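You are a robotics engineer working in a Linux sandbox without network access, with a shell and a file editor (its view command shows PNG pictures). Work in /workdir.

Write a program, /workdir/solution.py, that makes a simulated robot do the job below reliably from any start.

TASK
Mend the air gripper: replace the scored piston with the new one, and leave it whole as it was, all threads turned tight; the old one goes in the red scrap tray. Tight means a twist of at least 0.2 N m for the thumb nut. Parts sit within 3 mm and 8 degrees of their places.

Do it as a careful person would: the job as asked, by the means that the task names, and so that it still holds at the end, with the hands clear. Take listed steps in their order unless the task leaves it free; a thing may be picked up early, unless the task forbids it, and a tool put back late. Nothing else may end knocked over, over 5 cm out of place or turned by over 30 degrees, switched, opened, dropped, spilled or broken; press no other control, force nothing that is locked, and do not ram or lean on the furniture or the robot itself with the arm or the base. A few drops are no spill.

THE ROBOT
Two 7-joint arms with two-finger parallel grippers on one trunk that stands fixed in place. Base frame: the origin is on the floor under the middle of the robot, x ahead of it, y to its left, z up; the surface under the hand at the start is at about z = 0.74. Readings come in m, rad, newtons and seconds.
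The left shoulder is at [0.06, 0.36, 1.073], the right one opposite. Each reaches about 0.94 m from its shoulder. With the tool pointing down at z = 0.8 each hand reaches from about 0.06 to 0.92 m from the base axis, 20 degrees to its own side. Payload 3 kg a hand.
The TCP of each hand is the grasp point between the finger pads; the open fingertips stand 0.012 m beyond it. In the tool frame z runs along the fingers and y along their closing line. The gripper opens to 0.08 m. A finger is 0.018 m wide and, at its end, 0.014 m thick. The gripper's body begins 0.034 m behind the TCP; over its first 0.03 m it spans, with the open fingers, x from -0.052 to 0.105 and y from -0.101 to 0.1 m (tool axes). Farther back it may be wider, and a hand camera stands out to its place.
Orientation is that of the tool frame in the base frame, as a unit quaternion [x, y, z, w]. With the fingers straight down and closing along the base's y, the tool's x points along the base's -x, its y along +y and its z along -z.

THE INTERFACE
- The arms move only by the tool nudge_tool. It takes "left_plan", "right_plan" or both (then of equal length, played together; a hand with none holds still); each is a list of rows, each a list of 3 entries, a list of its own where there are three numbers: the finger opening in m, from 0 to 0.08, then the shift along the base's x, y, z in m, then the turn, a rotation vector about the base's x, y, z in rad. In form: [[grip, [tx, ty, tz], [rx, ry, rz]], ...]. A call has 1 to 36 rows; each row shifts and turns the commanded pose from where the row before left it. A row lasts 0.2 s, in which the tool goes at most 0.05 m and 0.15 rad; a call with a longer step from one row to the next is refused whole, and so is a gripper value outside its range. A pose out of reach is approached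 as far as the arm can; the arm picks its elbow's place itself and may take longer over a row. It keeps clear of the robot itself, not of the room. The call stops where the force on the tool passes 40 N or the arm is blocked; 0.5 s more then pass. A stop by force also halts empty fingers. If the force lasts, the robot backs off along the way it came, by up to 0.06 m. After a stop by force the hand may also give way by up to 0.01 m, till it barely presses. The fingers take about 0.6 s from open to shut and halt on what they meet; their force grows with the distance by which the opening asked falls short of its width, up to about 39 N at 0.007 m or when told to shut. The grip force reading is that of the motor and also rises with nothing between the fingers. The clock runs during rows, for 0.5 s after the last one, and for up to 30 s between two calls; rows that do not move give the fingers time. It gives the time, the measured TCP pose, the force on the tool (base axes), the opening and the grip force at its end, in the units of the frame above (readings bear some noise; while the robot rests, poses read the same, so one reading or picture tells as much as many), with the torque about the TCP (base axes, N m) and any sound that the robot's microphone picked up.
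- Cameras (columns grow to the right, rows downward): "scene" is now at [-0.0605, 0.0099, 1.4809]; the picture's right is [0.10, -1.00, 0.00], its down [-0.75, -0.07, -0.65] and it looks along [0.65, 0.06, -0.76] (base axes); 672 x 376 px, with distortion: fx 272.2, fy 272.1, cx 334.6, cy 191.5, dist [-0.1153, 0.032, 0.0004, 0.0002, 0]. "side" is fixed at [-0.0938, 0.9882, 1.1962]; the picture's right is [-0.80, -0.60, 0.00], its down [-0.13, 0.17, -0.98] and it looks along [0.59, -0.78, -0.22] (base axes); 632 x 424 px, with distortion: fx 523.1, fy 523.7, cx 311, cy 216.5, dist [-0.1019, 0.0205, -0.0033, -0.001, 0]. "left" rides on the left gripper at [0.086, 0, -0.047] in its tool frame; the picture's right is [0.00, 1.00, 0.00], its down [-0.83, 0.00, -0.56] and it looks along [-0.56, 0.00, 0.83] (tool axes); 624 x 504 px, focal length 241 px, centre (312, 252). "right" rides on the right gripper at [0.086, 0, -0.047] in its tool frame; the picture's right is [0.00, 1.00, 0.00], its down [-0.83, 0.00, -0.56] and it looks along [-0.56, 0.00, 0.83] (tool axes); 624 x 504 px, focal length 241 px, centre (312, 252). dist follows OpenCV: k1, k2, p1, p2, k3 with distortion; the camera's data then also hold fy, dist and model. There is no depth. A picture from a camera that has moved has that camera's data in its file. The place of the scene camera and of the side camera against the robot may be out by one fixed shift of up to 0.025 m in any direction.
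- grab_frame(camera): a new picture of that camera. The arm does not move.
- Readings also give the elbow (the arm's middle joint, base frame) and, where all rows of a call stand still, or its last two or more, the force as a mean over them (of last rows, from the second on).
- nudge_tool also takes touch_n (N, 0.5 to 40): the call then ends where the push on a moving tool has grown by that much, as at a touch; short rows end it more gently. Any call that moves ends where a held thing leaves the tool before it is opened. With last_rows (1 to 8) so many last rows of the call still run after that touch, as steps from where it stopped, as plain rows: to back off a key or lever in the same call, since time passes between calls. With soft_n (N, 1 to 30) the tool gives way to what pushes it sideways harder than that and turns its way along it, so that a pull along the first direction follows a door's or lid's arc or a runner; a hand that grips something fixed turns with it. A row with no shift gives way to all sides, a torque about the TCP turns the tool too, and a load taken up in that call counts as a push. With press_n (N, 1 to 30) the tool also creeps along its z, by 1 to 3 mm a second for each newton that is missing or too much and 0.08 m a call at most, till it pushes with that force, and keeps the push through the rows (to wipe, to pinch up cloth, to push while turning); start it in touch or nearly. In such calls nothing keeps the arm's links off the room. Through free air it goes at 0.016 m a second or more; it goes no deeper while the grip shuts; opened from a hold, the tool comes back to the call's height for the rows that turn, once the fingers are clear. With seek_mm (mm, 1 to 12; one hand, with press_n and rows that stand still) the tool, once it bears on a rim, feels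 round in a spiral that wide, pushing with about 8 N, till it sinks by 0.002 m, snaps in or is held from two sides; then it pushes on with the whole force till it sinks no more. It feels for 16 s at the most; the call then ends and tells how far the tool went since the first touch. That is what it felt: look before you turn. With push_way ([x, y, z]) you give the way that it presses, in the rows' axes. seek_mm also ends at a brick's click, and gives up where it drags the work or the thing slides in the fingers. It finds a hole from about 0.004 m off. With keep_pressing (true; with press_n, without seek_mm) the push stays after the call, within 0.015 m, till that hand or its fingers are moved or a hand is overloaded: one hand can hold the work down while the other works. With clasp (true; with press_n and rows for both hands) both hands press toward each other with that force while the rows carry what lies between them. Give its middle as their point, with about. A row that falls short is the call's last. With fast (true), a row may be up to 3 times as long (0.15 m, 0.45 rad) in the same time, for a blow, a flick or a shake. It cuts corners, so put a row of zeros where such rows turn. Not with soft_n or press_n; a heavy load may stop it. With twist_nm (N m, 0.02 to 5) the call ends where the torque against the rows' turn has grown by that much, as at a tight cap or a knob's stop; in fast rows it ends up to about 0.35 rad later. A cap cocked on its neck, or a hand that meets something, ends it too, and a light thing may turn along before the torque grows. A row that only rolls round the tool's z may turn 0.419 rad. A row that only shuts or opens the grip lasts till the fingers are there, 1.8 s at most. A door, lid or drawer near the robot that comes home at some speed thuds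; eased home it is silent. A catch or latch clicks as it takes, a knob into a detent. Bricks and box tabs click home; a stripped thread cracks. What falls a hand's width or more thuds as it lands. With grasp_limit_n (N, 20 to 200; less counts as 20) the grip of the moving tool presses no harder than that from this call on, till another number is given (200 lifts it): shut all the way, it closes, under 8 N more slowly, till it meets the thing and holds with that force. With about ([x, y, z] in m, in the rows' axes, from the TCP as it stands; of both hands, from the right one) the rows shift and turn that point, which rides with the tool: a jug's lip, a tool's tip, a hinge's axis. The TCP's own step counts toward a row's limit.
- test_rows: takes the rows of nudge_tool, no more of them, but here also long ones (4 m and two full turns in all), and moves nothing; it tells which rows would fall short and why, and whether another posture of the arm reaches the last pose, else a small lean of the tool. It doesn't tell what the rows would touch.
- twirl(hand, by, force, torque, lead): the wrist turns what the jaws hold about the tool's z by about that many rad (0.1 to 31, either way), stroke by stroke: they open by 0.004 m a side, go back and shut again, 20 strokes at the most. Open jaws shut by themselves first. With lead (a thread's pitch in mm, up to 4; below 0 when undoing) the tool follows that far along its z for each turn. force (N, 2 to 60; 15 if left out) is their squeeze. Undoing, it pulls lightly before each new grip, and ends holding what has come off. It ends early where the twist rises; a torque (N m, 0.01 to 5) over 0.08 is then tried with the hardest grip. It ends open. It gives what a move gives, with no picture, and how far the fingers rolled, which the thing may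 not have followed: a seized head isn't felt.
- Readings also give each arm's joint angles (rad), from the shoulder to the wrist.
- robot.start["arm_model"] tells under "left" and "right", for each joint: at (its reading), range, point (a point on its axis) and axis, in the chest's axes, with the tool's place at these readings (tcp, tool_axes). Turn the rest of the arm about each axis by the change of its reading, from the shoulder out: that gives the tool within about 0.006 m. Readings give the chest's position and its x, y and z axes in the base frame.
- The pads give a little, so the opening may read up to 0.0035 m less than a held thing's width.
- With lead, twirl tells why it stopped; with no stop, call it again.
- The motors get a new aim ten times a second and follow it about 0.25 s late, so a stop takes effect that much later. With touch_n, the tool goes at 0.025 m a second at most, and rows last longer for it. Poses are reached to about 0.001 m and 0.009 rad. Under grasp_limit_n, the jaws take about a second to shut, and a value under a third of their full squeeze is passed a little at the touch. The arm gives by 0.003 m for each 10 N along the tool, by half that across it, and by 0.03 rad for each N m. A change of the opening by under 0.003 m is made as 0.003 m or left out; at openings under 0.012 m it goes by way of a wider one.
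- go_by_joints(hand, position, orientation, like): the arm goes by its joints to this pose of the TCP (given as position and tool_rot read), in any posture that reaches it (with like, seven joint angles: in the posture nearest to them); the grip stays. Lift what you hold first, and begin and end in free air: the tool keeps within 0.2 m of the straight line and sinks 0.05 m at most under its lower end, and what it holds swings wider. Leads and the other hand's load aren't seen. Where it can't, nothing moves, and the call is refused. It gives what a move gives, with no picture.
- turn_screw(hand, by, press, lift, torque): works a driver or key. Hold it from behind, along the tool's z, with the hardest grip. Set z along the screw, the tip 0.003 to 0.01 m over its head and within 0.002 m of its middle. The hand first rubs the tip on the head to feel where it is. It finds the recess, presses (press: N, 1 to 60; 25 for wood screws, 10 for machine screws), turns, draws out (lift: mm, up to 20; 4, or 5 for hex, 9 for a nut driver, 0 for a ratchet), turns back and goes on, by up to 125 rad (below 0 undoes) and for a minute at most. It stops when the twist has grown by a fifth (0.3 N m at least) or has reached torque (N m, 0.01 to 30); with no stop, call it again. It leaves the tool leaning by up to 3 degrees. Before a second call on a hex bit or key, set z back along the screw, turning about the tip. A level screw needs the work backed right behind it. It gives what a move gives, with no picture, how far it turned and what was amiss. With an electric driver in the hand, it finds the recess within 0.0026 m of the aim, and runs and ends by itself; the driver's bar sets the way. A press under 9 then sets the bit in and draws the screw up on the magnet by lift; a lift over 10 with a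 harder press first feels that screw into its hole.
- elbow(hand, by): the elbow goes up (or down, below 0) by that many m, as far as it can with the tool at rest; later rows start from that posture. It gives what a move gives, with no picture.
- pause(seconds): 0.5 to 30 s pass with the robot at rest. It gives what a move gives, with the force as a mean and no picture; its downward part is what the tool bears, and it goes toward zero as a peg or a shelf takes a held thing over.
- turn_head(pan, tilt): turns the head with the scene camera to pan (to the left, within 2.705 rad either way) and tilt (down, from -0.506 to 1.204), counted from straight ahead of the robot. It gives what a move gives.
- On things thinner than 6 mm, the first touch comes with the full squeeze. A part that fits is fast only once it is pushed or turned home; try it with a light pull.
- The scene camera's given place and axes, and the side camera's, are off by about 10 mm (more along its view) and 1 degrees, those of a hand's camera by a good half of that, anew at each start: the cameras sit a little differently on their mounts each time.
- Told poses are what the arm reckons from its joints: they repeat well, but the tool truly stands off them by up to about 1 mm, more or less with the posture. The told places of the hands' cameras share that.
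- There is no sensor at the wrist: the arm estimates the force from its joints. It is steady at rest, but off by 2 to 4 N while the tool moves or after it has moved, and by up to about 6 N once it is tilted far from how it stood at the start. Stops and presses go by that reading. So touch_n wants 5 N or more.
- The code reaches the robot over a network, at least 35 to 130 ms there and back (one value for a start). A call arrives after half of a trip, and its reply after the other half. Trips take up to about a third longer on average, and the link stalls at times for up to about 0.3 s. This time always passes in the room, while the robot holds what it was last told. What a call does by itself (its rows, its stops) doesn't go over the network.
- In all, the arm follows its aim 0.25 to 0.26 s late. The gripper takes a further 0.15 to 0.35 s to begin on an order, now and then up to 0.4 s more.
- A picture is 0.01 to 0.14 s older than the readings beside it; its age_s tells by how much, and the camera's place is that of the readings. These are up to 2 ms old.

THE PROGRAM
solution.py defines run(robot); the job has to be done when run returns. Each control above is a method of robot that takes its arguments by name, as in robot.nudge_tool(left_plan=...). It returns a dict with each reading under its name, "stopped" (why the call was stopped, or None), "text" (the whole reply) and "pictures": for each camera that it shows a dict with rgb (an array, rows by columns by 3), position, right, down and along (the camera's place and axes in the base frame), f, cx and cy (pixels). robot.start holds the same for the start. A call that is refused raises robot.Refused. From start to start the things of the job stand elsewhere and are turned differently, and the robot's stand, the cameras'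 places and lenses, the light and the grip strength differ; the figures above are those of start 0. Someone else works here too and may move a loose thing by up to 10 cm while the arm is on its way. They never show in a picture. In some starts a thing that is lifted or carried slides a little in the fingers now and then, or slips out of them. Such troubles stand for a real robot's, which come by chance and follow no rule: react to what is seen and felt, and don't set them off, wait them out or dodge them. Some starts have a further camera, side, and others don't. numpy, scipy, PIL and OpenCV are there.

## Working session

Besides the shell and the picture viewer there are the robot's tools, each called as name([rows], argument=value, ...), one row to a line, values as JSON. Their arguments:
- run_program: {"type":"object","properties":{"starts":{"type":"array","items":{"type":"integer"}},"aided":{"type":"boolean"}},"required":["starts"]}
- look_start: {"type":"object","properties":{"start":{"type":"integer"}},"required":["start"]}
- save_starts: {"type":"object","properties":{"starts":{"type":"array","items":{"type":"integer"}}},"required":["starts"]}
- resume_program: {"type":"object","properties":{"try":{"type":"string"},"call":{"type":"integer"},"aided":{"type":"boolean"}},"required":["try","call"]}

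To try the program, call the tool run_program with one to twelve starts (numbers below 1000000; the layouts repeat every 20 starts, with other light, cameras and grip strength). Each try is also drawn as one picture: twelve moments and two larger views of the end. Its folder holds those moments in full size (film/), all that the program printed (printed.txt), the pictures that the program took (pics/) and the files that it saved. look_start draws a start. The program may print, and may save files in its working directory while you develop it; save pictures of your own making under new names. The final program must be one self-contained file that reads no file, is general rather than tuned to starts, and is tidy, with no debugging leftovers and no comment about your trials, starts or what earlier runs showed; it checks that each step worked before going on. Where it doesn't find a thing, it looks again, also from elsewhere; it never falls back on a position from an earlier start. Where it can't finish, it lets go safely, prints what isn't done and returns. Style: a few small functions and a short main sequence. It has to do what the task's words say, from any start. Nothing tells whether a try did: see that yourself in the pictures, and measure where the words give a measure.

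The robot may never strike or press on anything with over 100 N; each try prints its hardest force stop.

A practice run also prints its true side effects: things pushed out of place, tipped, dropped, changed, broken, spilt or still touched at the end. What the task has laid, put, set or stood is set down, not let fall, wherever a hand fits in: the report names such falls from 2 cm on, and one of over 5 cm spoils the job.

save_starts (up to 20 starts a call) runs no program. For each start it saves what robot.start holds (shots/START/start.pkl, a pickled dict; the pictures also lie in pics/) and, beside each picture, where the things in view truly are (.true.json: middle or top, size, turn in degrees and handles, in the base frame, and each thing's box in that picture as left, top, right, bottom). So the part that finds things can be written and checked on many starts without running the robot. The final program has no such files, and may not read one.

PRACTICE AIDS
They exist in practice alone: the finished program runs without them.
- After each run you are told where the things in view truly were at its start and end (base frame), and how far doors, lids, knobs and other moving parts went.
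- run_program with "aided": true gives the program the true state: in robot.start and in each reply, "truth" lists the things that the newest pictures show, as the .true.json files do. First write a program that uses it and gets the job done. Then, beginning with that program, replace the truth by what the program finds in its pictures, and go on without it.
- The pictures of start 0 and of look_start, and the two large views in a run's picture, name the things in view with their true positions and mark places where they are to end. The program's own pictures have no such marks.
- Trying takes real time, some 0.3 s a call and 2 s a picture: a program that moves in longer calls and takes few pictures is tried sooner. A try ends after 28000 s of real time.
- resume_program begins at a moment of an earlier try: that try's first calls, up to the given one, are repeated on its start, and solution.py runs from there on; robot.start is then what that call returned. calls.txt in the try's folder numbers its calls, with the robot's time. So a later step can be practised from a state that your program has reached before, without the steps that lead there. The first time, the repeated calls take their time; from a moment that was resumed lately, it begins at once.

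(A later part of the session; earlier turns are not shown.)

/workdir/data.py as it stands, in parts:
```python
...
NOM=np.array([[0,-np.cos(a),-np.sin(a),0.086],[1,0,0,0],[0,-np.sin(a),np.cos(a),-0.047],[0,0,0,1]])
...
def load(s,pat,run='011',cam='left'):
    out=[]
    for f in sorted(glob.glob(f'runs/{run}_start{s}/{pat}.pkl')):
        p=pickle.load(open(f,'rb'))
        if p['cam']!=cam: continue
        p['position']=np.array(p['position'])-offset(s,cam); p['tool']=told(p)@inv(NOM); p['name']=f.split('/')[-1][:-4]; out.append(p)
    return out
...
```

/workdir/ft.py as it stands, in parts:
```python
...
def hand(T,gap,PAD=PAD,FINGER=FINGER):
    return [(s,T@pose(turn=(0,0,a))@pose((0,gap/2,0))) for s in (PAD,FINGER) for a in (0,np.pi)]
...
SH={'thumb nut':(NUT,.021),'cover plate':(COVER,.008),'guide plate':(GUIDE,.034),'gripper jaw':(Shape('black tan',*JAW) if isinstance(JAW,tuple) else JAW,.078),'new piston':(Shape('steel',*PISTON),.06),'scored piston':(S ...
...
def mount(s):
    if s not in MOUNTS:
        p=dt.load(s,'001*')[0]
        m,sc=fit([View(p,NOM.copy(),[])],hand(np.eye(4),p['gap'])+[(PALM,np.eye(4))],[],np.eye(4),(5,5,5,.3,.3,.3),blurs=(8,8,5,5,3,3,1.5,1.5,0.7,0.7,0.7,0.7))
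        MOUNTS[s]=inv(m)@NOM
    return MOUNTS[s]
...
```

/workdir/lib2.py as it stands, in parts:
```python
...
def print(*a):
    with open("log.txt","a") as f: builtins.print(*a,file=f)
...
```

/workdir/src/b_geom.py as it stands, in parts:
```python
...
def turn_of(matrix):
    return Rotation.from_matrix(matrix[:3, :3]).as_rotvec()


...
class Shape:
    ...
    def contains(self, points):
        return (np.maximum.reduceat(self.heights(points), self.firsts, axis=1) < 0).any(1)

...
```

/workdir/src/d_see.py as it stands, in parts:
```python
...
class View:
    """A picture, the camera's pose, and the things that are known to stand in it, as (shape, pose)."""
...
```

```bash
cd /workdir; cat mock.py; sed -n 1,140p runs/011_start15/log.txt | cut -c1-260
```

```text
import sys,pickle,numpy as np,os,json,copy,glob
from scipy.spatial.transform import Rotation as Rot
class Mock:
    class Refused(Exception): pass
    def __init__(s,n):
        s.start=pickle.load(open(f'/workdir/shots/{n}/start.pkl','rb'))
        T=[]
        for f in glob.glob(f'/workdir/shots/{n}/pics/*.true.json'):
            j=json.load(open(f)); j=j if isinstance(j,list) else j.get('things',j)
            T+=j
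        s.T=T; s.start['truth']=T; s.st=dict(s.start); s.st['time']=0; s.n=0
    def nudge_tool(s,left_plan=None,right_plan=None,**kw):
        for h,pl in(('left',left_plan),('right',right_plan)):
            if pl is None: continue
            assert 1<=len(pl)<=36
            p=np.array(s.st[h+'_position']); R=Rot.from_quat(s.st[h+'_tool_rot'])
            for g,t,w in pl:
                assert 0<=g<=0.08 and np.linalg.norm(t)<=0.05 and (np.linalg.norm(w)<=0.15 or (np.linalg.norm(w[:2])<0.01 and abs(w[2])<=0.419)),(g,t,w)
                p=p+t; R=Rot.from_rotvec(w)*R; s.st['time']+=0.2
            s.st[h+'_position']=list(p); s.st[h+'_tool_rot']=list(R.as_quat()); s.st[h+'_finger_gap']=max(g,0.0245); s.st[h+'_gripper_force']=46 if g==0 else 0
        s.st['time']=round(s.st['time']+0.6,1); s.n+=1
        return dict(s.st,stopped=None,text='')
    def grab_frame(s,camera): return dict(pictures={camera:s.start['pictures'][camera]},truth=s.T,stopped=None,text='')
    def pause(s,seconds): return dict(s.st,stopped=None,text='')
if __name__=='__main__':
    os.makedirs('/tmp/mock',exist_ok=True); src=open('/workdir/solution.py').read(); os.chdir('/tmp/mock'); os.system('rm -f *')
    g={}; exec(src,g)
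    if 'holding' in g: g['holding']=lambda *a:True
    if 'near' in g: g['near']=lambda pic,n,c:dict(centre=list(c),yaw=-90,tilt=0)
    m=Mock(int(sys.argv[1])); g['run'](m); print(m.n,m.st['time'])
[go] t=2.2 p=[399.9 -499.5 1100.3] e=[-0.1 0.5 0.3] rv=[0.2 -0.1 0.1] F=[-0.6 -0.1 0.1] M=[-0.08 0.02 -0.25] gap=80.0 gf=0.1 
[go] t=3.7 p=[449.8 150.4 1120.1] e=[-0.2 0.4 0.1] rv=[0.2 14.6 0.0] F=[0.8 -1.5 0.1] M=[0.25 0.13 0.02] gap=80.0 gf=0.0 
  PIC 001_survey new [422, 58, 770] y113 t0; guide [570, 50, 813] y-90 t0; wedge [570, 50, 820] y-90 t0; jaw [570, 19, 847] y-90 t0; jaw [570, 80, 847] y90 t0; cover [570, 50, 834] y-90 t0; nut [570, 120, 848] y-90 t0; nut [570, -20, 848] y-90 t0; scrap [560, 
[go] t=5.5 p=[549.8 50.2 930.1] e=[-0.2 0.2 0.1] rv=[-0.1 0.2 0.0] F=[-1.2 0.5 1.4] M=[-0.04 -0.12 -0.03] gap=80.0 gf=0.2 
  PIC 002_cal0 scored [570, 50, 794] y-90 t0
[go] t=7.8 p=[569.5 50.3 939.7] e=[-0.5 0.3 -0.3] rv=[13.1 22.8 -59.1] F=[1.3 -0.5 -0.2] M=[0.05 0.16 0.06] gap=80.0 gf=0.0 
  PIC 003_cal1 
[go] t=10.7 p=[570.1 50.4 930.1] e=[0.1 0.4 0.1] rv=[0.3 0.2 -150.0] F=[-1.3 -0.8 0.8] M=[0.02 -0.18 0.07] gap=80.0 gf=0.1 
  PIC 004_cal2 
  PIC 005_scene 
[go] t=13.0 p=[569.9 119.5 880.7] e=[-0.1 -0.5 0.7] rv=[-0.2 -0.2 -149.0] F=[0.1 -0.7 0.1] M=[0.16 0.09 0.01] gap=35.6 gf=0.1 
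[go] t=13.9 p=[570.2 120.0 854.8] e=[0.2 0.0 -0.7] rv=[-0.2 -0.2 -148.5] F=[-0.2 -0.6 -0.1] M=[0.19 -0.01 0.03] gap=35.6 gf=0.0 
[grip] t=15.1 p=[570.3 119.8 854.9] e=[0.3 -0.2 -0.6] rv=[-0.2 -0.2 -148.5] F=[0.0 -0.9 0.2] M=[0.19 -0.02 0.03] gap=25.0 gf=44.0 
[first] t=16.6 p=[570.0 119.8 855.3] e=[0.0 -0.2 -0.6] rv=[0.0 -0.3 -31.1] F=[-1.8 -1.1 0.7] M=[0.14 -0.05 0.01] gap=25.0 gf=44.3 
[3 strokes] t=24.4 p=[569.6 119.9 856.9] e=[-0.4 -0.1 0.3] rv=[-0.1 -0.2 -31.1] F=[-1.1 -0.4 -0.8] M=[-0.06 -0.04 -0.07] gap=24.4 gf=43.8 
[3 strokes] t=32.1 p=[570.1 119.6 858.9] e=[0.1 -0.4 1.6] rv=[-0.1 -0.3 -31.1] F=[-0.7 -0.9 -0.2] M=[0.03 0.00 -0.11] gap=24.4 gf=44.0 
[3 strokes] t=39.9 p=[570.2 119.7 860.5] e=[0.2 -0.3 2.5] rv=[0.0 -0.1 -31.2] F=[-1.1 -0.5 -0.8] M=[0.04 -0.01 -0.13] gap=25.0 gf=44.6 
[3 strokes] t=48.4 p=[569.9 120.0 861.2] e=[-0.1 0.0 2.5] rv=[0.0 -0.3 -31.4] F=[-1.8 0.0 -0.2] M=[-0.07 -0.08 -0.05] gap=24.8 gf=44.4 
[3 strokes] t=56.9 p=[569.9 119.9 864.3] e=[-0.1 -0.1 4.9] rv=[0.2 -0.3 -31.1] F=[-1.2 0.1 1.8] M=[0.08 0.02 0.04] gap=24.6 gf=43.9 
[3 strokes] t=64.7 p=[570.0 119.8 864.6] e=[0.0 -0.2 4.6] rv=[0.0 -0.3 -31.2] F=[-0.8 -1.3 0.8] M=[0.26 0.04 -0.01] gap=24.6 gf=43.9 
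[pull] t=65.5 p=[569.9 119.8 864.7] e=[-0.1 -0.2 -3.4] rv=[0.0 -0.1 -31.1] F=[5.9 -4.8 -16.1] M=[0.24 -0.02 0.02] gap=24.6 gf=44.5 
[pull] t=69.3 p=[570.3 120.2 872.9] e=[0.3 0.2 4.4] rv=[-0.3 -0.1 -31.3] F=[0.1 -1.1 -0.5] M=[0.14 -0.05 0.01] gap=24.4 gf=43.5 
  PIC 006_off nut [570, 120, 864] y-14 t0
[carry] t=73.4 p=[509.8 210.3 776.1] e=[-0.2 0.3 4.7] rv=[-0.1 -0.3 -89.6] F=[0.1 -0.5 1.1] M=[0.01 0.06 -0.06] gap=24.4 gf=44.0 
  PIC 007_over_nut+ nut [510, 211, 767] y-73 t0
   in hand [ 0.2  0.7 -0.2] 0
[down nut+] t=75.4 p=[509.8 210.4 759.3] e=[-0.2 0.4 3.9] rv=[-0.1 -0.1 -89.6] F=[0.3 0.6 3.5] M=[-0.10 0.08 -0.03] gap=24.4 gf=44.3 
   short by -0.1
[grip] t=76.5 p=[509.9 210.5 758.2] e=[-0.1 0.5 2.8] rv=[-0.1 -0.3 -89.6] F=[0.3 0.0 1.0] M=[-0.05 0.02 -0.03] gap=40.4 gf=0.1 
[go] t=77.7 p=[509.3 210.8 808.4] e=[-0.7 0.8 3.0] rv=[-0.1 -0.1 -89.6] F=[0.7 -1.0 0.4] M=[0.19 0.00 0.03] gap=40.4 gf=0.1 
  PIC 008_left_nut+ nut [510, 211, 750] y-73 t0
[go] t=80.8 p=[570.0 -20.4 882.3] e=[0.0 -0.4 2.3] rv=[-0.2 -0.2 -148.7] F=[0.3 -0.7 1.1] M=[0.14 0.07 -0.07] gap=36.4 gf=0.1 
[go] t=81.8 p=[569.9 -20.2 857.4] e=[-0.1 -0.2 1.9] rv=[-0.2 -0.0 -148.7] F=[-2.0 -0.2 0.8] M=[0.14 -0.16 -0.08] gap=36.4 gf=0.6 
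[grip] t=82.9 p=[570.1 -20.6 857.4] e=[0.1 -0.6 1.9] rv=[-0.0 -0.0 -148.7] F=[-0.4 -1.4 0.5] M=[0.08 -0.17 -0.12] gap=25.0 gf=44.1 
[first] t=84.5 p=[570.2 -20.6 857.8] e=[0.2 -0.6 1.9] rv=[-0.1 -0.2 -31.1] F=[0.4 -2.3 1.3] M=[-0.03 0.02 0.04] gap=25.0 gf=43.9 
[3 strokes] t=92.2 p=[569.3 -20.0 858.9] e=[-0.7 0.0 2.3] rv=[-0.1 -0.1 -31.2] F=[-1.6 -3.1 -0.9] M=[0.31 -0.07 -0.02] gap=24.8 gf=43.7 
[3 strokes] t=100.0 p=[569.9 -20.2 860.6] e=[-0.1 -0.2 3.3] rv=[0.0 -0.1 -31.1] F=[-0.7 -1.4 1.7] M=[0.02 -0.04 0.03] gap=25.0 gf=44.2 
[3 strokes] t=107.7 p=[569.3 -20.0 862.1] e=[-0.7 0.0 4.1] rv=[0.0 0.0 -31.1] F=[1.6 -0.1 -0.9] M=[0.14 0.21 -0.08] gap=25.0 gf=43.8 
[3 strokes] t=115.5 p=[570.5 -20.3 863.8] e=[0.5 -0.3 5.1] rv=[-0.1 -0.2 -31.2] F=[4.4 -3.9 -1.4] M=[0.26 0.28 -0.02] gap=24.4 gf=44.3 
[3 strokes] t=123.7 p=[569.8 -20.2 865.3] e=[-0.2 -0.2 5.9] rv=[-0.5 -0.2 -31.1] F=[0.8 -3.8 0.8] M=[0.02 0.25 -0.06] gap=24.6 gf=44.2 
[3 strokes] t=131.4 p=[569.6 -19.8 866.9] e=[-0.4 0.2 6.9] rv=[0.0 0.3 -31.1] F=[-2.7 -1.9 0.7] M=[0.05 -0.06 -0.06] gap=24.8 gf=43.9 
[pull] t=132.2 p=[570.2 -18.9 876.6] e=[0.2 1.1 6.2] rv=[0.0 0.1 -31.3] F=[0.5 0.5 1.2] M=[0.08 0.04 -0.04] gap=24.8 gf=44.2 
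  PIC 009_off jaw [570, 19, 847] y-91 t0; nut [571, -19, 866] y-88 t0
[carry] t=136.2 p=[509.0 -160.1 779.8] e=[-1.0 -0.1 6.7] rv=[-0.1 -0.0 -90.2] F=[1.2 -1.2 -1.2] M=[0.16 0.07 0.07] gap=24.8 gf=43.8 
  PIC 010_over_nut- nut [509, -161, 769] y-146 t0
   in hand [ 0.  -0.9 -0.2] 0
[down nut-] t=138.4 p=[509.3 -159.6 761.5] e=[-0.7 0.4 4.4] rv=[-0.1 0.1 -90.2] F=[0.8 -0.4 -1.0] M=[0.08 0.09 0.09] gap=24.8 gf=44.0 
   short by 0.4
[grip] t=139.5 p=[509.2 -159.6 761.5] e=[-0.8 0.4 4.4] rv=[-0.1 0.1 -90.2] F=[0.7 -0.5 -0.3] M=[0.08 0.09 0.09] gap=39.8 gf=0.0 
[go] t=140.7 p=[509.8 -159.0 811.3] e=[-0.2 1.0 4.2] rv=[-0.1 0.1 -90.0] F=[0.5 -1.6 -0.4] M=[0.08 0.02 -0.09] gap=39.8 gf=0.0 
  PIC 011_left_nut- nut [509, -161, 750] y-146 t0
[go] t=143.6 p=[569.4 112.0 896.3] e=[-0.6 0.0 3.0] rv=[-0.1 0.1 -90.2] F=[0.0 -0.7 -1.6] M=[0.20 0.01 -0.01] gap=71.8 gf=0.1 
  PIC 012_look_cover 
[go] t=145.0 p=[569.9 111.2 846.0] e=[-0.1 -0.8 2.7] rv=[-0.1 0.1 -90.0] F=[0.6 -1.1 1.9] M=[0.16 0.01 -0.13] gap=71.8 gf=0.0 
[grip] t=146.7 p=[569.7 111.4 845.7] e=[-0.3 -0.6 2.4] rv=[-0.1 0.1 -90.0] F=[0.3 -0.8 1.5] M=[0.13 -0.04 -0.17] gap=53.6 gf=43.7 
  PIC 013_grip_cover 
[carry] t=151.7 p=[410.2 252.5 766.5] e=[0.2 0.5 1.2] rv=[-0.1 0.3 -90.0] F=[-1.1 -0.8 -0.4] M=[0.16 -0.13 0.05] gap=53.6 gf=44.2 
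  PIC 014_over_cover cover [410, 190, 755] y-90 t0
   in hand [-0.2 -0.5 -2.2] 0
[down cover] t=153.6 p=[410.4 251.3 755.6] e=[0.4 -0.7 0.0] rv=[-0.1 0.1 -90.0] F=[-2.0 -0.8 3.6] M=[0.29 -0.16 0.08] gap=53.6 gf=43.7 stopped in row 7: TOUCH
   short by 2.3
[grip] t=154.6 p=[410.5 251.3 755.6] e=[0.5 -0.7 0.0] rv=[-0.1 0.1 -90.0] F=[-1.0 -1.0 0.9] M=[0.05 -0.05 0.05] gap=71.5 gf=0.0 
[go] t=155.8 p=[409.5 251.6 805.9] e=[-0.5 -0.4 0.3] rv=[-0.1 0.1 -90.0] F=[-0.9 -0.8 -0.5] M=[0.04 -0.07 -0.08] gap=71.5 gf=0.0 
  PIC 015_left_cover cover [410, 189, 744] y-90 t0
[go] t=158.4 p=[570.0 74.4 910.4] e=[-0.0 -1.1 0.4] rv=[-0.1 0.3 -90.0] F=[-0.7 0.1 -0.6] M=[-0.03 0.01 -0.11] gap=44.5 gf=0.0 
  PIC 016_look_jaw+ 
[go] t=159.8 p=[569.8 74.9 859.5] e=[-0.2 -0.1 -0.5] rv=[-0.1 0.1 -90.0] F=[-2.4 0.6 0.7] M=[-0.05 -0.11 0.12] gap=44.5 gf=0.0 
[grip] t=161.5 p=[569.8 74.8 859.7] e=[-0.2 -0.2 -0.3] rv=[-0.1 0.1 -90.0] F=[-2.2 0.3 1.1] M=[-0.03 -0.11 0.12] gap=23.9 gf=43.7 
  PIC 017_grip_jaw+ 
[carry] t=165.7 p=[509.4 264.9 803.6] e=[-0.6 -0.1 -0.4] rv=[-0.1 0.1 -90.0] F=[0.6 -0.1 -2.7] M=[0.00 0.13 -0.03] gap=23.9 gf=43.9 
  PIC 018_over_jaw+ jaw [509, 270, 791] y90 t0
   in hand [-0.4  0.1  0.4] 0
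[down jaw+] t=168.0 p=[509.8 265.3 791.6] e=[-0.2 0.3 0.0] rv=[-0.1 0.1 -90.0] F=[1.5 -1.0 -2.2] M=[0.08 0.21 -0.07] gap=23.9 gf=44.0 stopped in row 7: TOUCH
   short by -0.4
[grip] t=169.1 p=[510.0 265.3 791.6] e=[-0.0 0.3 0.0] rv=[-0.1 0.1 -90.0] F=[1.5 -1.0 0.9] M=[0.09 0.21 -0.08] gap=44.9 gf=0.2 
[go] t=170.2 p=[510.0 265.4 841.0] e=[-0.0 0.4 -0.6] rv=[-0.0 -0.0 -90.0] F=[1.3 -0.4 -0.4] M=[-0.01 0.20 -0.01] gap=44.9 gf=0.0 
  PIC 019_left_jaw+ jaw [510, 271, 779] y90 t0
[go] t=172.8 p=[570.1 24.0 910.1] e=[0.1 -0.5 0.1] rv=[-0.0 -0.0 -90.0] F=[1.1 0.2 1.8] M=[-0.05 0.14 -0.02] gap=44.9 gf=0.1 
  PIC 020_look_jaw- 
[go] t=174.2 p=[570.4 23.9 860.1] e=[0.3 -0.1 0.1] rv=[-0.0 -0.0 -91.0] F=[-1.1 -1.4 0.1] M=[0.09 -0.10 0.10] gap=44.9 gf=0.1 
[grip] t=175.4 p=[570.4 24.1 860.1] e=[0.3 0.1 0.1] rv=[0.1 -0.1 -91.0] F=[-1.4 -1.3 0.0] M=[0.09 -0.10 0.10] gap=23.9 gf=43.8 
  PIC 021_grip_jaw- 
[carry] t=179.2 p=[419.2 -84.9 803.7] e=[-0.8 0.1 -0.3] rv=[-0.1 -0.1 -90.0] F=[0.0 -0.7 -1.4] M=[0.13 0.01 0.07] gap=23.9 gf=44.1 
  PIC 022_over_jaw- jaw [419, -90, 791] y-90 t0
   in hand [-0.2 -0.1  0.3] 0
[down jaw-] t=181.4 p=[420.0 -85.1 792.2] e=[-0.0 -0.1 0.0] rv=[-0.0 -0.0 -90.0] F=[1.2 -1.3 -1.6] M=[0.22 0.17 -0.02] gap=23.9 gf=43.8 stopped in row 7: TOUCH
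   short by 0.2
[grip] t=182.6 p=[420.1 -85.1 792.3] e=[0.1 -0.1 0.1] rv=[-0.0 -0.0 -90.0] F=[1.4 -1.3 1.0] M=[0.22 0.18 -0.02] gap=44.9 gf=0.1 
[go] t=183.7 p=[420.1 -84.1 842.2] e=[0.1 0.9 -0.0] rv=[-0.0 -0.0 -90.0] F=[0.7 -0.5 0.6] M=[0.09 0.03 -0.04] gap=44.9 gf=0.1 
  PIC 023_left_jaw- jaw [420, -90, 779] y-90 t0
[go] t=186.1 p=[569.7 49.4 860.6] e=[-0.3 -0.6 0.1] rv=[0.1 -0.3 -90.0] F=[0.5 0.7 0.6] M=[-0.03 0.08 0.04] gap=73.8 gf=0.1 
  PIC 024_look_guide 
[go] t=187.5 p=[570.4 49.8 809.9] e=[0.4 -0.2 -0.6] rv=[0.1 -0.1 -90.0] F=[1.2 0.8 -0.5] M=[-0.05 0.14 -0.04] gap=73.8 gf=0.1 
[grip] t=189.2 p=[570.1 49.9 810.0] e=[0.1 -0.1 -0.5] rv=[0.1 -0.1 -90.0] F=[-1.5 2.1 1.6] M=[-0.46 -0.01 -0.21] gap=54.0 gf=43.8 
  PIC 025_grip_guide 
[carry] t=194.5 p=[300.4 150.2 767.0] e=[0.4 0.2 0.5] rv=[-0.0 -0.1 -90.0] F=[0.4 0.1 -6.3] M=[0.07 0.02 0.04] gap=54.0 gf=43.8 
  PIC 026_over_guide guide [300, 150, 770] y-90 t0; wedge [301, 150, 773] y-90 t0
   in hand [-0.4 -0.2  0.5] 0
[down guide] t=196.4 p=[300.5 150.1 754.3] e=[0.5 0.1 0.0] rv=[0.1 -0.1 -90.0] F=[0.9 -0.2 -6.0] M=[0.25 0.12 0.06] gap=54.0 gf=44.1 stopped in row 7: TOUCH
   short by -0.2
[grip] t=197.4 p=[299.7 150.1 754.0] e=[-0.3 0.1 -0.3] rv=[0.1 -0.1 -90.0] F=[0.8 -0.7 -0.2] M=[0.31 0.10 0.04] gap=73.8 gf=0.0 
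[go] t=198.5 p=[300.3 150.6 803.8] e=[0.3 0.6 -0.5] rv=[0.1 -0.1 -90.0] F=[0.7 -1.2 -0.2] M=[0.13 0.07 -0.15] gap=73.8 gf=0.1 
  PIC 027_left_guide guide [300, 150, 757] y-90 t0; wedge [301, 150, 761] y-90 t0
MARK open
[go] t=200.1 p=[299.6 149.8 949.7] e=[-0.5 -0.4 -0.3] rv=[0.1 -0.3 -90.1] F=[0.1 0.0 -0.7] M=[-0.06 0.07 -0.06] gap=73.8 gf=0.2 
[go] t=201.9 p=[449.5 350.5 999.6] e=[-0.5 0.5 -0.4] rv=[-0.1 -0.1 -90.1] F=[-0.9 -1.3 -0.1] M=[0.11 -0.14 0.03] gap=73.8 gf=0.1 
[go] t=206.4 p=[569.6 50.6 861.2] e=[-0.4 0.6 1.2] rv=[-0.1 0.1 -90.0] F=[0.3 0.0 0.1] M=[-0.10 -0.03 -0.14] gap=40.0 gf=0.1 
  PIC 028_look_old 
[go] t=207.8 p=[570.0 49.7 810.5] e=[0.0 -0.3 0.5] rv=[-0.1 0.1 -89.9] F=[-0.1 0.1 0.1] M=[-0.01 -0.13 -0.05] gap=40.0 gf=0.0 
[grip] t=209.0 p=[570.0 49.7 810.5] e=[0.0 -0.3 0.5] rv=[0.0 0.0 -89.9] F=[0.0 0.2 0.0] M=[-0.01 -0.16 -0.04] gap=13.3 gf=44.0 
  PIC 029_grip_old 
[carry] t=213.6 p=[559.7 -290.2 803.1] e=[-0.3 -0.2 1.1] rv=[-0.1 -0.1 -89.9] F=[-0.4 -0.5 0.1] M=[-0.11 -0.16 -0.14] gap=13.0 gf=44.2 
  PIC 030_over_old scored [560, -273, 802] y117 t112
   in hand [ 0.3 17.2 14.9] 112
!!!! SLID old
[go] t=214.4 p=[559.4 -306.2 802.5] e=[-0.3 1.0 0.2] rv=[-0.1 0.0 -89.9] F=[0.0 0.1 -0.7] M=[-0.08 -0.02 -0.20] gap=13.0 gf=43.9 
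[down old] t=216.9 p=[559.6 -306.7 771.1] e=[-0.1 0.5 0.0] rv=[-0.1 0.0 -89.9] F=[0.4 -0.5 -1.0] M=[-0.07 0.01 0.03] gap=13.0 gf=43.9 
   short by -4.0
[grip] t=218.1 p=[559.6 -306.8 771.4] e=[-0.1 0.4 0.3] rv=[-0.1 0.0 -89.9] F=[0.3 0.0 -0.5] M=[-0.09 -0.03 -0.06] gap=40.0 gf=0.0 
[go] t=219.2 p=[559.5 -307.0 821.3] e=[-0.2 0.2 0.2] rv=[-0.1 0.0 -89.9] F=[-0.5 -0.1 -0.4] M=[-0.08 -0.16 -0.33] gap=40.0 gf=0.0 
  PIC 031_left_old scored [560, -292, 758] y120 t108
[go] t=220.4 p=[559.4 -307.3 950.8] e=[-0.2 -0.2 0.8] rv=[-0.1 -0.1 -90.0] F=[-0.4 -0.3 -1.1] M=[-0.01 -0.08 -0.30] gap=40.0 gf=0.1 
[go] t=222.4 p=[400.0 -499.9 1100.2] e=[-0.0 0.1 0.2] rv=[0.0 -0.1 -89.8] F=[0.0 0.6 -0.6] M=[-0.08 -0.04 -0.20] gap=40.0 gf=0.1 
[go] t=225.7 p=[421.7 57.8 829.4] e=[-0.3 -0.2 -0.6] rv=[0.1 -0.1 -90.1] F=[1.1 -0.8 0.4] M=[-0.01 0.21 0.08] gap=39.9 gf=0.1 
  PIC 032_look_new 
[go] t=227.1 p=[421.8 58.1 780.3] e=[-0.2 0.1 0.3] rv=[0.1 -0.1 -90.1] F=[-1.2 -0.3 0.2] M=[-0.04 -0.05 -0.01] gap=39.9 gf=0.0 
[grip] t=228.3 p=[421.7 58.0 780.4] e=[-0.3 0.0 0.4] rv=[0.1 -0.1 -90.1] F=[-1.0 -0.5 0.5] M=[-0.06 -0.01 0.00] gap=13.5 gf=43.8 
  PIC 033_grip_new 
[carry] t=230.9 p=[569.9 50.2 846.6] e=[-0.1 0.2 0.6] rv=[0.1 -0.1 -90.1] F=[0.1 0.9 1.0] M=[-0.18 0.08 -0.05] gap=13.5 gf=43.8 
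  PIC 034_over_new new [570, 50, 836] y113 t0
   in hand [ 0.1 -0.2 -0.6] 0
[down new] t=233.8 p=[569.7 49.7 808.3] e=[-0.3 -0.3 0.0] rv=[0.1 -0.1 -90.1] F=[0.4 0.2 0.2] M=[-0.02 0.05 0.09] gap=13.5 gf=43.9 stopped in row 12: TOUCH
   short by 4.3
[grip] t=235.0 p=[569.7 49.6 808.3] e=[-0.3 -0.4 0.0] rv=[0.1 -0.1 -90.1] F=[0.4 0.3 0.5] M=[-0.03 0.04 0.09] gap=40.6 gf=0.1 
[go] t=236.1 p=[569.7 50.1 858.5] e=[-0.3 0.1 0.2] rv=[0.1 -0.1 -90.1] F=[-0.6 -0.3 1.3] M=[0.12 0.00 -0.05] gap=40.6 gf=0.1 
  PIC 035_left_new new [570, 50, 794] y112 t0
[go] t=239.4 p=[299.7 149.9 805.4] e=[-0.3 -0.1 0.9] rv=[0.3 -0.0 -90.2] F=[0.2 0.5 0.3] M=[-0.06 -0.03 0.06] gap=74.5 gf=0.1 
  PIC 036_look_guide 
[go] t=240.9 p=[299.3 150.4 753.4] e=[-0.7 0.4 -1.1] rv=[0.1 -0.1 -90.1] F=[-0.9 -0.4 -0.5] M=[0.02 -0.11 0.06] gap=74.5 gf=0.0 
[grip] t=242.5 p=[299.7 150.1 754.1] e=[-0.3 0.1 -0.4] rv=[-0.1 -0.0 -90.2] F=[1.4 -0.5 0.5] M=[0.33 -0.07 -0.14] gap=54.0 gf=44.4 
```

```bash
cd /workdir; grep -h -B4 "_started" runs/011_start*/log.txt runs/010_start*/log.txt | grep -E "pull|short" | sed -E 's/rv=[^]]*\]//; s/M=[^]]*\]//; s/gap.*//' | paste - - | cut -c1-150 | head -40; grep -h -A22 "_started" runs/011_start15/log.txt | head -26 | cut -c1-230; grep -h "LOST" -B1 runs/*/log.txt | cut -c1-300
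```

```text
   short by -2.2	[pull] t=337.3 p=[570.0 30.2 857.6] e=[0.0 0.2 -3.0]  F=[2.2 0.6 -7.4]  
   short by -1.6	[pull] t=319.8 p=[620.8 30.3 858.3] e=[0.8 0.3 -2.9]  F=[1.3 -1.3 -5.0]  
   short by -1.9	[pull] t=389.3 p=[620.1 170.1 858.0] e=[0.1 0.1 -3.0]  F=[1.9 -1.1 -4.6]  
   short by -1.7	[pull] t=311.3 p=[569.4 -20.7 858.3] e=[-0.6 -0.7 -3.0]  F=[-3.4 1.7 -5.8]  
   short by -1.9	[pull] t=384.5 p=[570.8 120.1 858.1] e=[0.8 0.1 -3.0]  F=[5.5 -4.0 -8.0]  
   short by -2.0	[pull] t=315.9 p=[570.2 -120.3 857.9] e=[0.2 -0.3 -3.0]  F=[1.3 -2.9 -4.2]  
   short by -2.0	[pull] t=331.6 p=[569.8 -20.3 858.1] e=[-0.2 -0.3 -3.0]  F=[0.4 -0.9 -8.2]  
   short by -0.1	[pull] t=406.5 p=[570.6 120.0 858.6] e=[1.2 -0.4 -3.0]  F=[10.2 -1.6 -10.0]  
   short by 3.4	[pull] t=311.7 p=[623.8 -71.7 875.0] e=[0.7 0.6 -0.1]  F=[-0.3 -0.2 -0.2]  
   short by -1.3	[pull] t=317.9 p=[620.1 -120.0 858.6] e=[0.1 0.0 -3.0]  F=[1.2 -5.3 -6.2]  
   short by -0.9	[pull] t=389.2 p=[620.3 19.9 859.0] e=[0.3 -0.1 -3.0]  F=[1.5 0.0 -6.4]  
   short by -1.8	[pull] t=333.5 p=[568.8 -70.7 858.0] e=[-1.2 -0.7 -3.0]  F=[-0.1 -3.2 -4.7]  
   short by -2.2	[pull] t=409.2 p=[569.7 69.8 857.7] e=[-0.3 -0.2 -3.0]  F=[3.7 -4.0 -6.2]  
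  PIC 055_started nut [570, -20, 856] y155 t0
[3 strokes] t=320.4 p=[570.1 -20.2 857.8] e=[0.1 -0.2 -0.0] rv=[-0.0 0.2 -149.0] F=[0.9 -0.5 1.0] M=[0.10 -0.02 -0.07] gap=24.4 gf=44.3 
[3 strokes] t=328.1 p=[570.0 -20.3 858.7] e=[0.0 -0.3 1.3] rv=[-0.0 -0.0 -148.8] F=[0.4 0.8 1.8] M=[0.16 0.01 -0.07] gap=24.4 gf=43.6 
[3 strokes] t=335.9 p=[569.4 -20.8 858.0] e=[-0.6 -0.8 1.1] rv=[-0.2 0.2 -149.0] F=[-2.3 0.2 0.5] M=[-0.06 0.15 0.01] gap=24.6 gf=43.8 
[3 strokes] t=343.6 p=[569.5 -20.4 858.8] e=[-0.5 -0.4 2.4] rv=[0.2 -0.0 -148.6] F=[-1.5 -0.8 0.9] M=[0.20 -0.07 -0.09] gap=24.7 gf=43.6 
[3 strokes] t=351.4 p=[569.3 -20.6 858.4] e=[-0.7 -0.6 2.4] rv=[-0.2 -0.0 -148.7] F=[-3.3 0.0 -0.3] M=[0.14 -0.08 0.03] gap=25.0 gf=43.5 
  PIC 056_screwed nut [570, -20, 850] y-85 t0
[back] t=353.9 p=[570.0 -20.3 858.4] e=[0.0 -0.3 2.2] rv=[0.0 -0.2 -31.1] F=[1.2 1.9 1.0] M=[-0.01 0.07 0.01] gap=24.4 gf=44.1 
[stroke] t=355.4 p=[569.8 -20.4 857.9] e=[-0.2 -0.4 2.1] rv=[0.3 -0.0 -148.6] F=[2.0 -1.1 1.1] M=[0.13 0.02 -0.08] gap=24.4 gf=43.9 
[back] t=357.9 p=[569.8 -20.2 858.6] e=[-0.2 -0.2 2.5] rv=[-0.1 -0.2 -31.2] F=[-2.2 1.3 0.5] M=[0.04 -0.15 -0.02] gap=24.4 gf=44.0 
[stroke] t=359.4 p=[570.1 -20.2 858.2] e=[0.1 -0.2 2.5] rv=[-0.0 -0.0 -148.9] F=[-2.5 1.5 1.7] M=[0.17 -0.16 -0.03] gap=24.4 gf=44.0 
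[back] t=361.9 p=[570.1 -20.4 858.5] e=[0.1 -0.4 2.6] rv=[-0.1 -0.1 -31.0] F=[1.0 0.6 0.3] M=[-0.07 0.15 -0.18] gap=24.4 gf=43.4 
[stroke] t=363.8 p=[569.9 -20.4 858.1] e=[-0.1 -0.4 2.6] rv=[0.2 -0.0 -148.9] F=[1.8 -1.8 0.6] M=[0.19 0.14 0.04] gap=24.4 gf=43.5 
[back] t=366.3 p=[570.2 -20.5 858.6] e=[0.2 -0.5 2.7] rv=[-0.2 -0.2 -31.3] F=[1.8 0.7 0.8] M=[0.04 0.14 -0.04] gap=24.6 gf=44.2 
[stroke] t=367.4 p=[570.4 -21.6 858.9] e=[0.0 0.0 0.0] rv=[0.0 -0.1 -69.9] F=[2.8 -3.7 0.7] M=[-0.07 0.06 -0.17] gap=24.8 gf=43.7 stopped in row 3: the torque grew by the amount asked
[rest] t=368.6 p=[570.4 -21.6 858.9] e=[0.0 0.0 0.0] rv=[0.0 -0.1 -69.6] F=[5.3 -4.1 0.6] M=[0.03 0.20 0.03] gap=24.6 gf=43.7 
  PIC 057_tight nut [570, -20, 848] y-109 t0
[grip] t=369.8 p=[570.4 -20.6 858.7] e=[0.0 1.0 -0.2] rv=[0.0 -0.1 -69.6] F=[1.8 -0.1 0.7] M=[-0.02 0.13 -0.11] gap=34.6 gf=0.1 
  PIC 058_tight2 
[go] t=370.8 p=[570.0 -20.7 918.7] e=[-0.4 0.9 -0.2] rv=[0.0 -0.1 -69.6] F=[0.5 -0.4 -0.7] M=[-0.01 0.07 0.00] gap=34.6 gf=0.1 
[go] t=373.4 p=[509.2 211.3 804.1] e=[-0.8 1.3 0.3] rv=[0.1 0.1 -90.2] F=[-1.1 -2.4 1.0] M=[0.26 -0.09 0.00] gap=39.6 gf=0.1 
  PIC 059_look_nut+ 
[go] t=374.8 p=[509.8 211.3 753.7] e=[-0.2 0.3 0.4] rv=[0.3 0.1 -90.2] F=[0.5 -1.0 0.2] M=[0.09 -0.04 0.14] gap=39.6 gf=0.1 
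--
  PIC 062_started nut [570, 120, 856] y-132 t0
[3 strokes] t=393.0 p=[570.3 119.8 858.1] e=[0.3 -0.2 0.4] rv=[0.2 -0.2 -148.9] F=[-0.7 -3.1 0.2] M=[0.00 -0.01 0.09] gap=24.4 gf=44.9 
   short by 3.9
!!!! LOST nut+
--
[carry] t=242.5 p=[571.7 333.0 846.5] e=[0.0 0.0 0.0] rv=[-0.0 -0.0 -90.0] F=[2.2 -0.2 0.1] M=[-0.15 0.40 0.02] gap=0.0 gf=41.1 stopped in row 7: the held thing left the tool
!!!! LOST new
--
[carry] t=379.7 p=[540.2 83.8 871.6] e=[0.0 0.0 0.0] rv=[0.1 0.1 -60.0] F=[-1.3 0.8 -0.4] M=[-0.09 -0.05 0.02] gap=0.0 gf=33.5 heard: thud | stopped in row 12: the held thing left the tool
!!!! LOST nut+
--
[carry] t=213.1 p=[563.9 92.1 855.6] e=[0.0 0.0 0.0] rv=[0.4 0.5 -89.6] F=[-1.0 2.3 0.8] M=[0.14 -0.09 -0.07] gap=8.8 gf=46.8 stopped in row 11: the force on the tool passed its limit at 40 N
!!!! LOST old
--
[carry] t=277.0 p=[509.7 365.7 879.3] e=[0.0 0.0 0.0] rv=[0.1 -0.3 -90.2] F=[-1.1 -0.9 0.2] M=[0.24 -0.07 -0.08] gap=0.0 gf=33.3 stopped in row 7: the held thing left the tool
!!!! LOST jaw+
--
[carry] t=237.8 p=[344.2 215.2 846.6] e=[0.0 0.0 0.0] rv=[0.1 0.4 -90.0] F=[1.1 0.9 0.7] M=[0.00 0.04 0.03] gap=0.0 gf=34.1 stopped in row 7: the held thing left the tool
!!!! LOST new
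```

```bash
cd /workdir; timeout 100 python3 - <<'E'
from ft import *
# stable rests
for n,sh in (('jaw',SH['gripper jaw'][0]),('piston',SH['new piston'][0]),('nut',NUT),('wedge',WEDGE),('guide',GUIDE)):
    lo=np.vstack(sh.pieces).min(0); hi=np.vstack(sh.pieces).max(0)
    P=np.random.uniform(lo,hi,(40000,3)); com=P[sh.contains(P)].mean(0)
    H=ConvexHull(np.vstack(sh.pieces)); E=np.unique(H.equations.round(5),axis=0); out=[]
    for e in E:
        d=-(e[:3]@com+e[3]); q=com+d*e[:3]
        if (E[:,:3]@q+E[:,3]<1e-6).all(): out.append((round(float(np.degrees(np.arccos(-e[2])))),tuple(e[:2].round(2).tolist()),round(d*1000,1)))
    print(n,(com*1000).round(1),out[:8])
# mount calibration from the start pictures
import pickle
for s in dt.S:
    st=pickle.load(open(f'shots/{s}/start.pkl','rb')); r=[]
    for side in ('left','right'):
        m,sc=fit([View(st['pictures'][side],NOM.copy(),[])],hand(np.eye(4),st[side+'_finger_gap'])+[(PALM,np.eye(4))],[],np.eye(4),(5,5,5,.3,.3,.3),blurs=(8,8,5,5,3,3,1.5,1.5,0.7,0.7,0.7,0.7))
        e=inv(m)@NOM@inv(mount(s)) if side=='left' else inv(m)
        r.append(f"{side} {(e[:3,3]*1000).round(1)} {np.degrees(turn_of(e)).round(1)} {sc:.2f} {np.round(st[side+'_position'],2)} {np.round(st[side+'_tool_rot'],1)}")
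    print(s,*r)
E
```

```text
jaw [ 0.1 -3.3 32.3] [(90, (-1.0, -0.0), np.float64(12.1)), (92, (-0.0, -1.0), np.float64(15.8)), (0, (-0.0, -0.0), np.float64(32.3)), (113, (-0.0, 0.92), np.float64(16.6)), (90, (1.0, -0.0), np.float64(11.9))]
piston [ 0.   0.  14.4] [(107, (-0.95, -0.11), np.float64(18.0)), (107, (-0.95, 0.11), np.float64(17.9)), (107, (-0.93, -0.21), np.float64(18.0)), (107, (-0.93, 0.21), np.float64(18.0)), (107, (-0.9, -0.32), np.float64(18.0)), (107, (-0.9, 0.32), np.float64(17.9)), (107, (-0.81, -0.5), np.float64(18.0)), (107, (-0.81, 0.5), np.float64(17.9))]
nut [ 0.1  0.  12.2] [(90, (-0.99, -0.14), np.float64(12.7)), (90, (-0.99, 0.14), np.float64(12.6)), (90, (-0.91, -0.42), np.float64(12.7)), (90, (-0.91, 0.42), np.float64(12.6)), (65, (-0.9, -0.13), np.float64(13.0)), (65, (-0.9, 0.13), np.float64(13.0)), (65, (-0.83, -0.38), np.float64(13.1)), (65, (-0.83, 0.38), np.float64(13.0))]
wedge [-0.1  0.   7.4] [(90, (-1.0, -0.0), np.float64(11.9)), (119, (0.0, -0.88), np.float64(12.4)), (0, (-0.0, -0.0), np.float64(7.4)), (180, (-0.0, 0.0), np.float64(9.5)), (119, (-0.0, 0.88), np.float64(12.3)), (90, (1.0, 0.0), np.float64(12.1))]
guide [-0.2  0.2 12.8] [(90, (-1.0, -0.0), np.float64(26.5)), (90, (0.0, -1.0), np.float64(85.4)), (0, (-0.0, -0.0), np.float64(12.8)), (180, (-0.0, -0.0), np.float64(21.2)), (90, (0.0, 1.0), np.float64(85.0)), (90, (1.0, -0.0), np.float64(26.9))]
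0 left [-0.  -0.1  0.1] [0.1 0.1 0.1] 0.60 [0.48 0.39 1.14] [-0.  1.  0.  0.] right [ 3.1  0.6 -3.6] [ 0.3 -0.1 -0.1] 0.64 [ 0.41 -0.05  1.09] [-0.  1. -0. -0.]
2 left [ 0.2 -0.   0.1] [0.  0.2 0. ] 0.70 [0.49 0.25 1.04] [0. 1. 0. 0.] right [-0.1 -1.7  0.5] [-0.3  0.   0.2] 0.62 [ 0.67 -0.13  1.09] [0. 1. 0. 0.]
3 left [ 0.2 -0.1  0. ] [ 0.   0.2 -0. ] 0.57 [0.45 0.29 1.12] [0. 1. 0. 0.] right [ 2.3  0.7 -2.3] [-0.1  0.1  0.1] 0.61 [ 0.62 -0.11  1.13] [0. 1. 0. 0.]
5 left [-0.  0. -0.] [-0.   0.1  0.1] 0.65 [0.51 0.16 1.14] [0. 1. 0. 0.] right [-5.   1.1  2. ] [-0.   0.2  0. ] 0.62 [ 0.49 -0.24  1.06] [0. 1. 0. 0.]
6 left [ 0. -0.  0.] [ 0.  -0.1  0.1] 0.63 [0.51 0.16 1.08] [0. 1. 0. 0.] right [ 3.3 -2.2 -2.1] [ 0.  -0.1  0.1] 0.65 [ 0.46 -0.29  1.14] [0. 1. 0. 0.]
8 left [ 0.1 -0.1  0. ] [-0.   0.  -0.1] 0.60 [0.64 0.21 1.14] [ 0.  1. -0.  0.] right [ 5.  -8.   0.7] [-0.7  0.2  0.3] 0.62 [ 0.61 -0.32  1.13] [0. 1. 0. 0.]
10 left [ 0.1 -0.2  0.1] [-0.1  0.  -0.1] 0.60 [0.52 0.31 1.12] [ 0.  1.  0. -0.] right [1.8 4.2 2.5] [ 0.2 -0.1 -0. ] 0.64 [ 0.52 -0.11  1.11] [ 0.  1. -0. -0.]
13 left [ 0.3 -0.2  0.1] [-0.1  0.2 -0.3] 0.61 [0.46 0.32 1.14] [0. 1. 0. 0.] right [-0.7 -6.2  2.2] [ 0.2 -0.2 -0. ] 0.63 [ 0.55 -0.11  1.14] [0. 1. 0. 0.]
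14 left [ 0.2  0.1 -0. ] [ 0.  -0.1  0.1] 0.64 [0.5  0.29 1.07] [0. 1. 0. 0.] right [ 1.8  6.2 -3. ] [-0.2  0.  -0. ] 0.64 [ 0.51 -0.15  1.11] [0. 1. 0. 0.]
15 left [ 0.  -0.2 -0. ] [-0.  -0.  -0.2] 0.64 [0.6  0.28 1.04] [0. 1. 0. 0.] right [-4.1  0.6 -3.5] [-0.4  0.   0.2] 0.61 [ 0.58 -0.2   1.13] [0. 1. 0. 0.]
17 left [0.1 0.1 0.1] [ 0.1 -0.   0.1] 0.62 [0.5  0.14 1.06] [-0.  1.  0.  0.] right [ 4.1  3.1 -2.5] [ 0.1  0.  -0.1] 0.65 [ 0.46 -0.26  1.1 ] [0. 1. 0. 0.]
19 left [ 0.3  0.1 -0. ] [ 0.1 -0.   0.1] 0.57 [0.5  0.22 1.12] [0. 1. 0. 0.] right [-1.7 -2.1  1.5] [ 0.2 -0.3  0.1] 0.61 [ 0.66 -0.16  1.1 ] [0. 1. 0. 0.]
```

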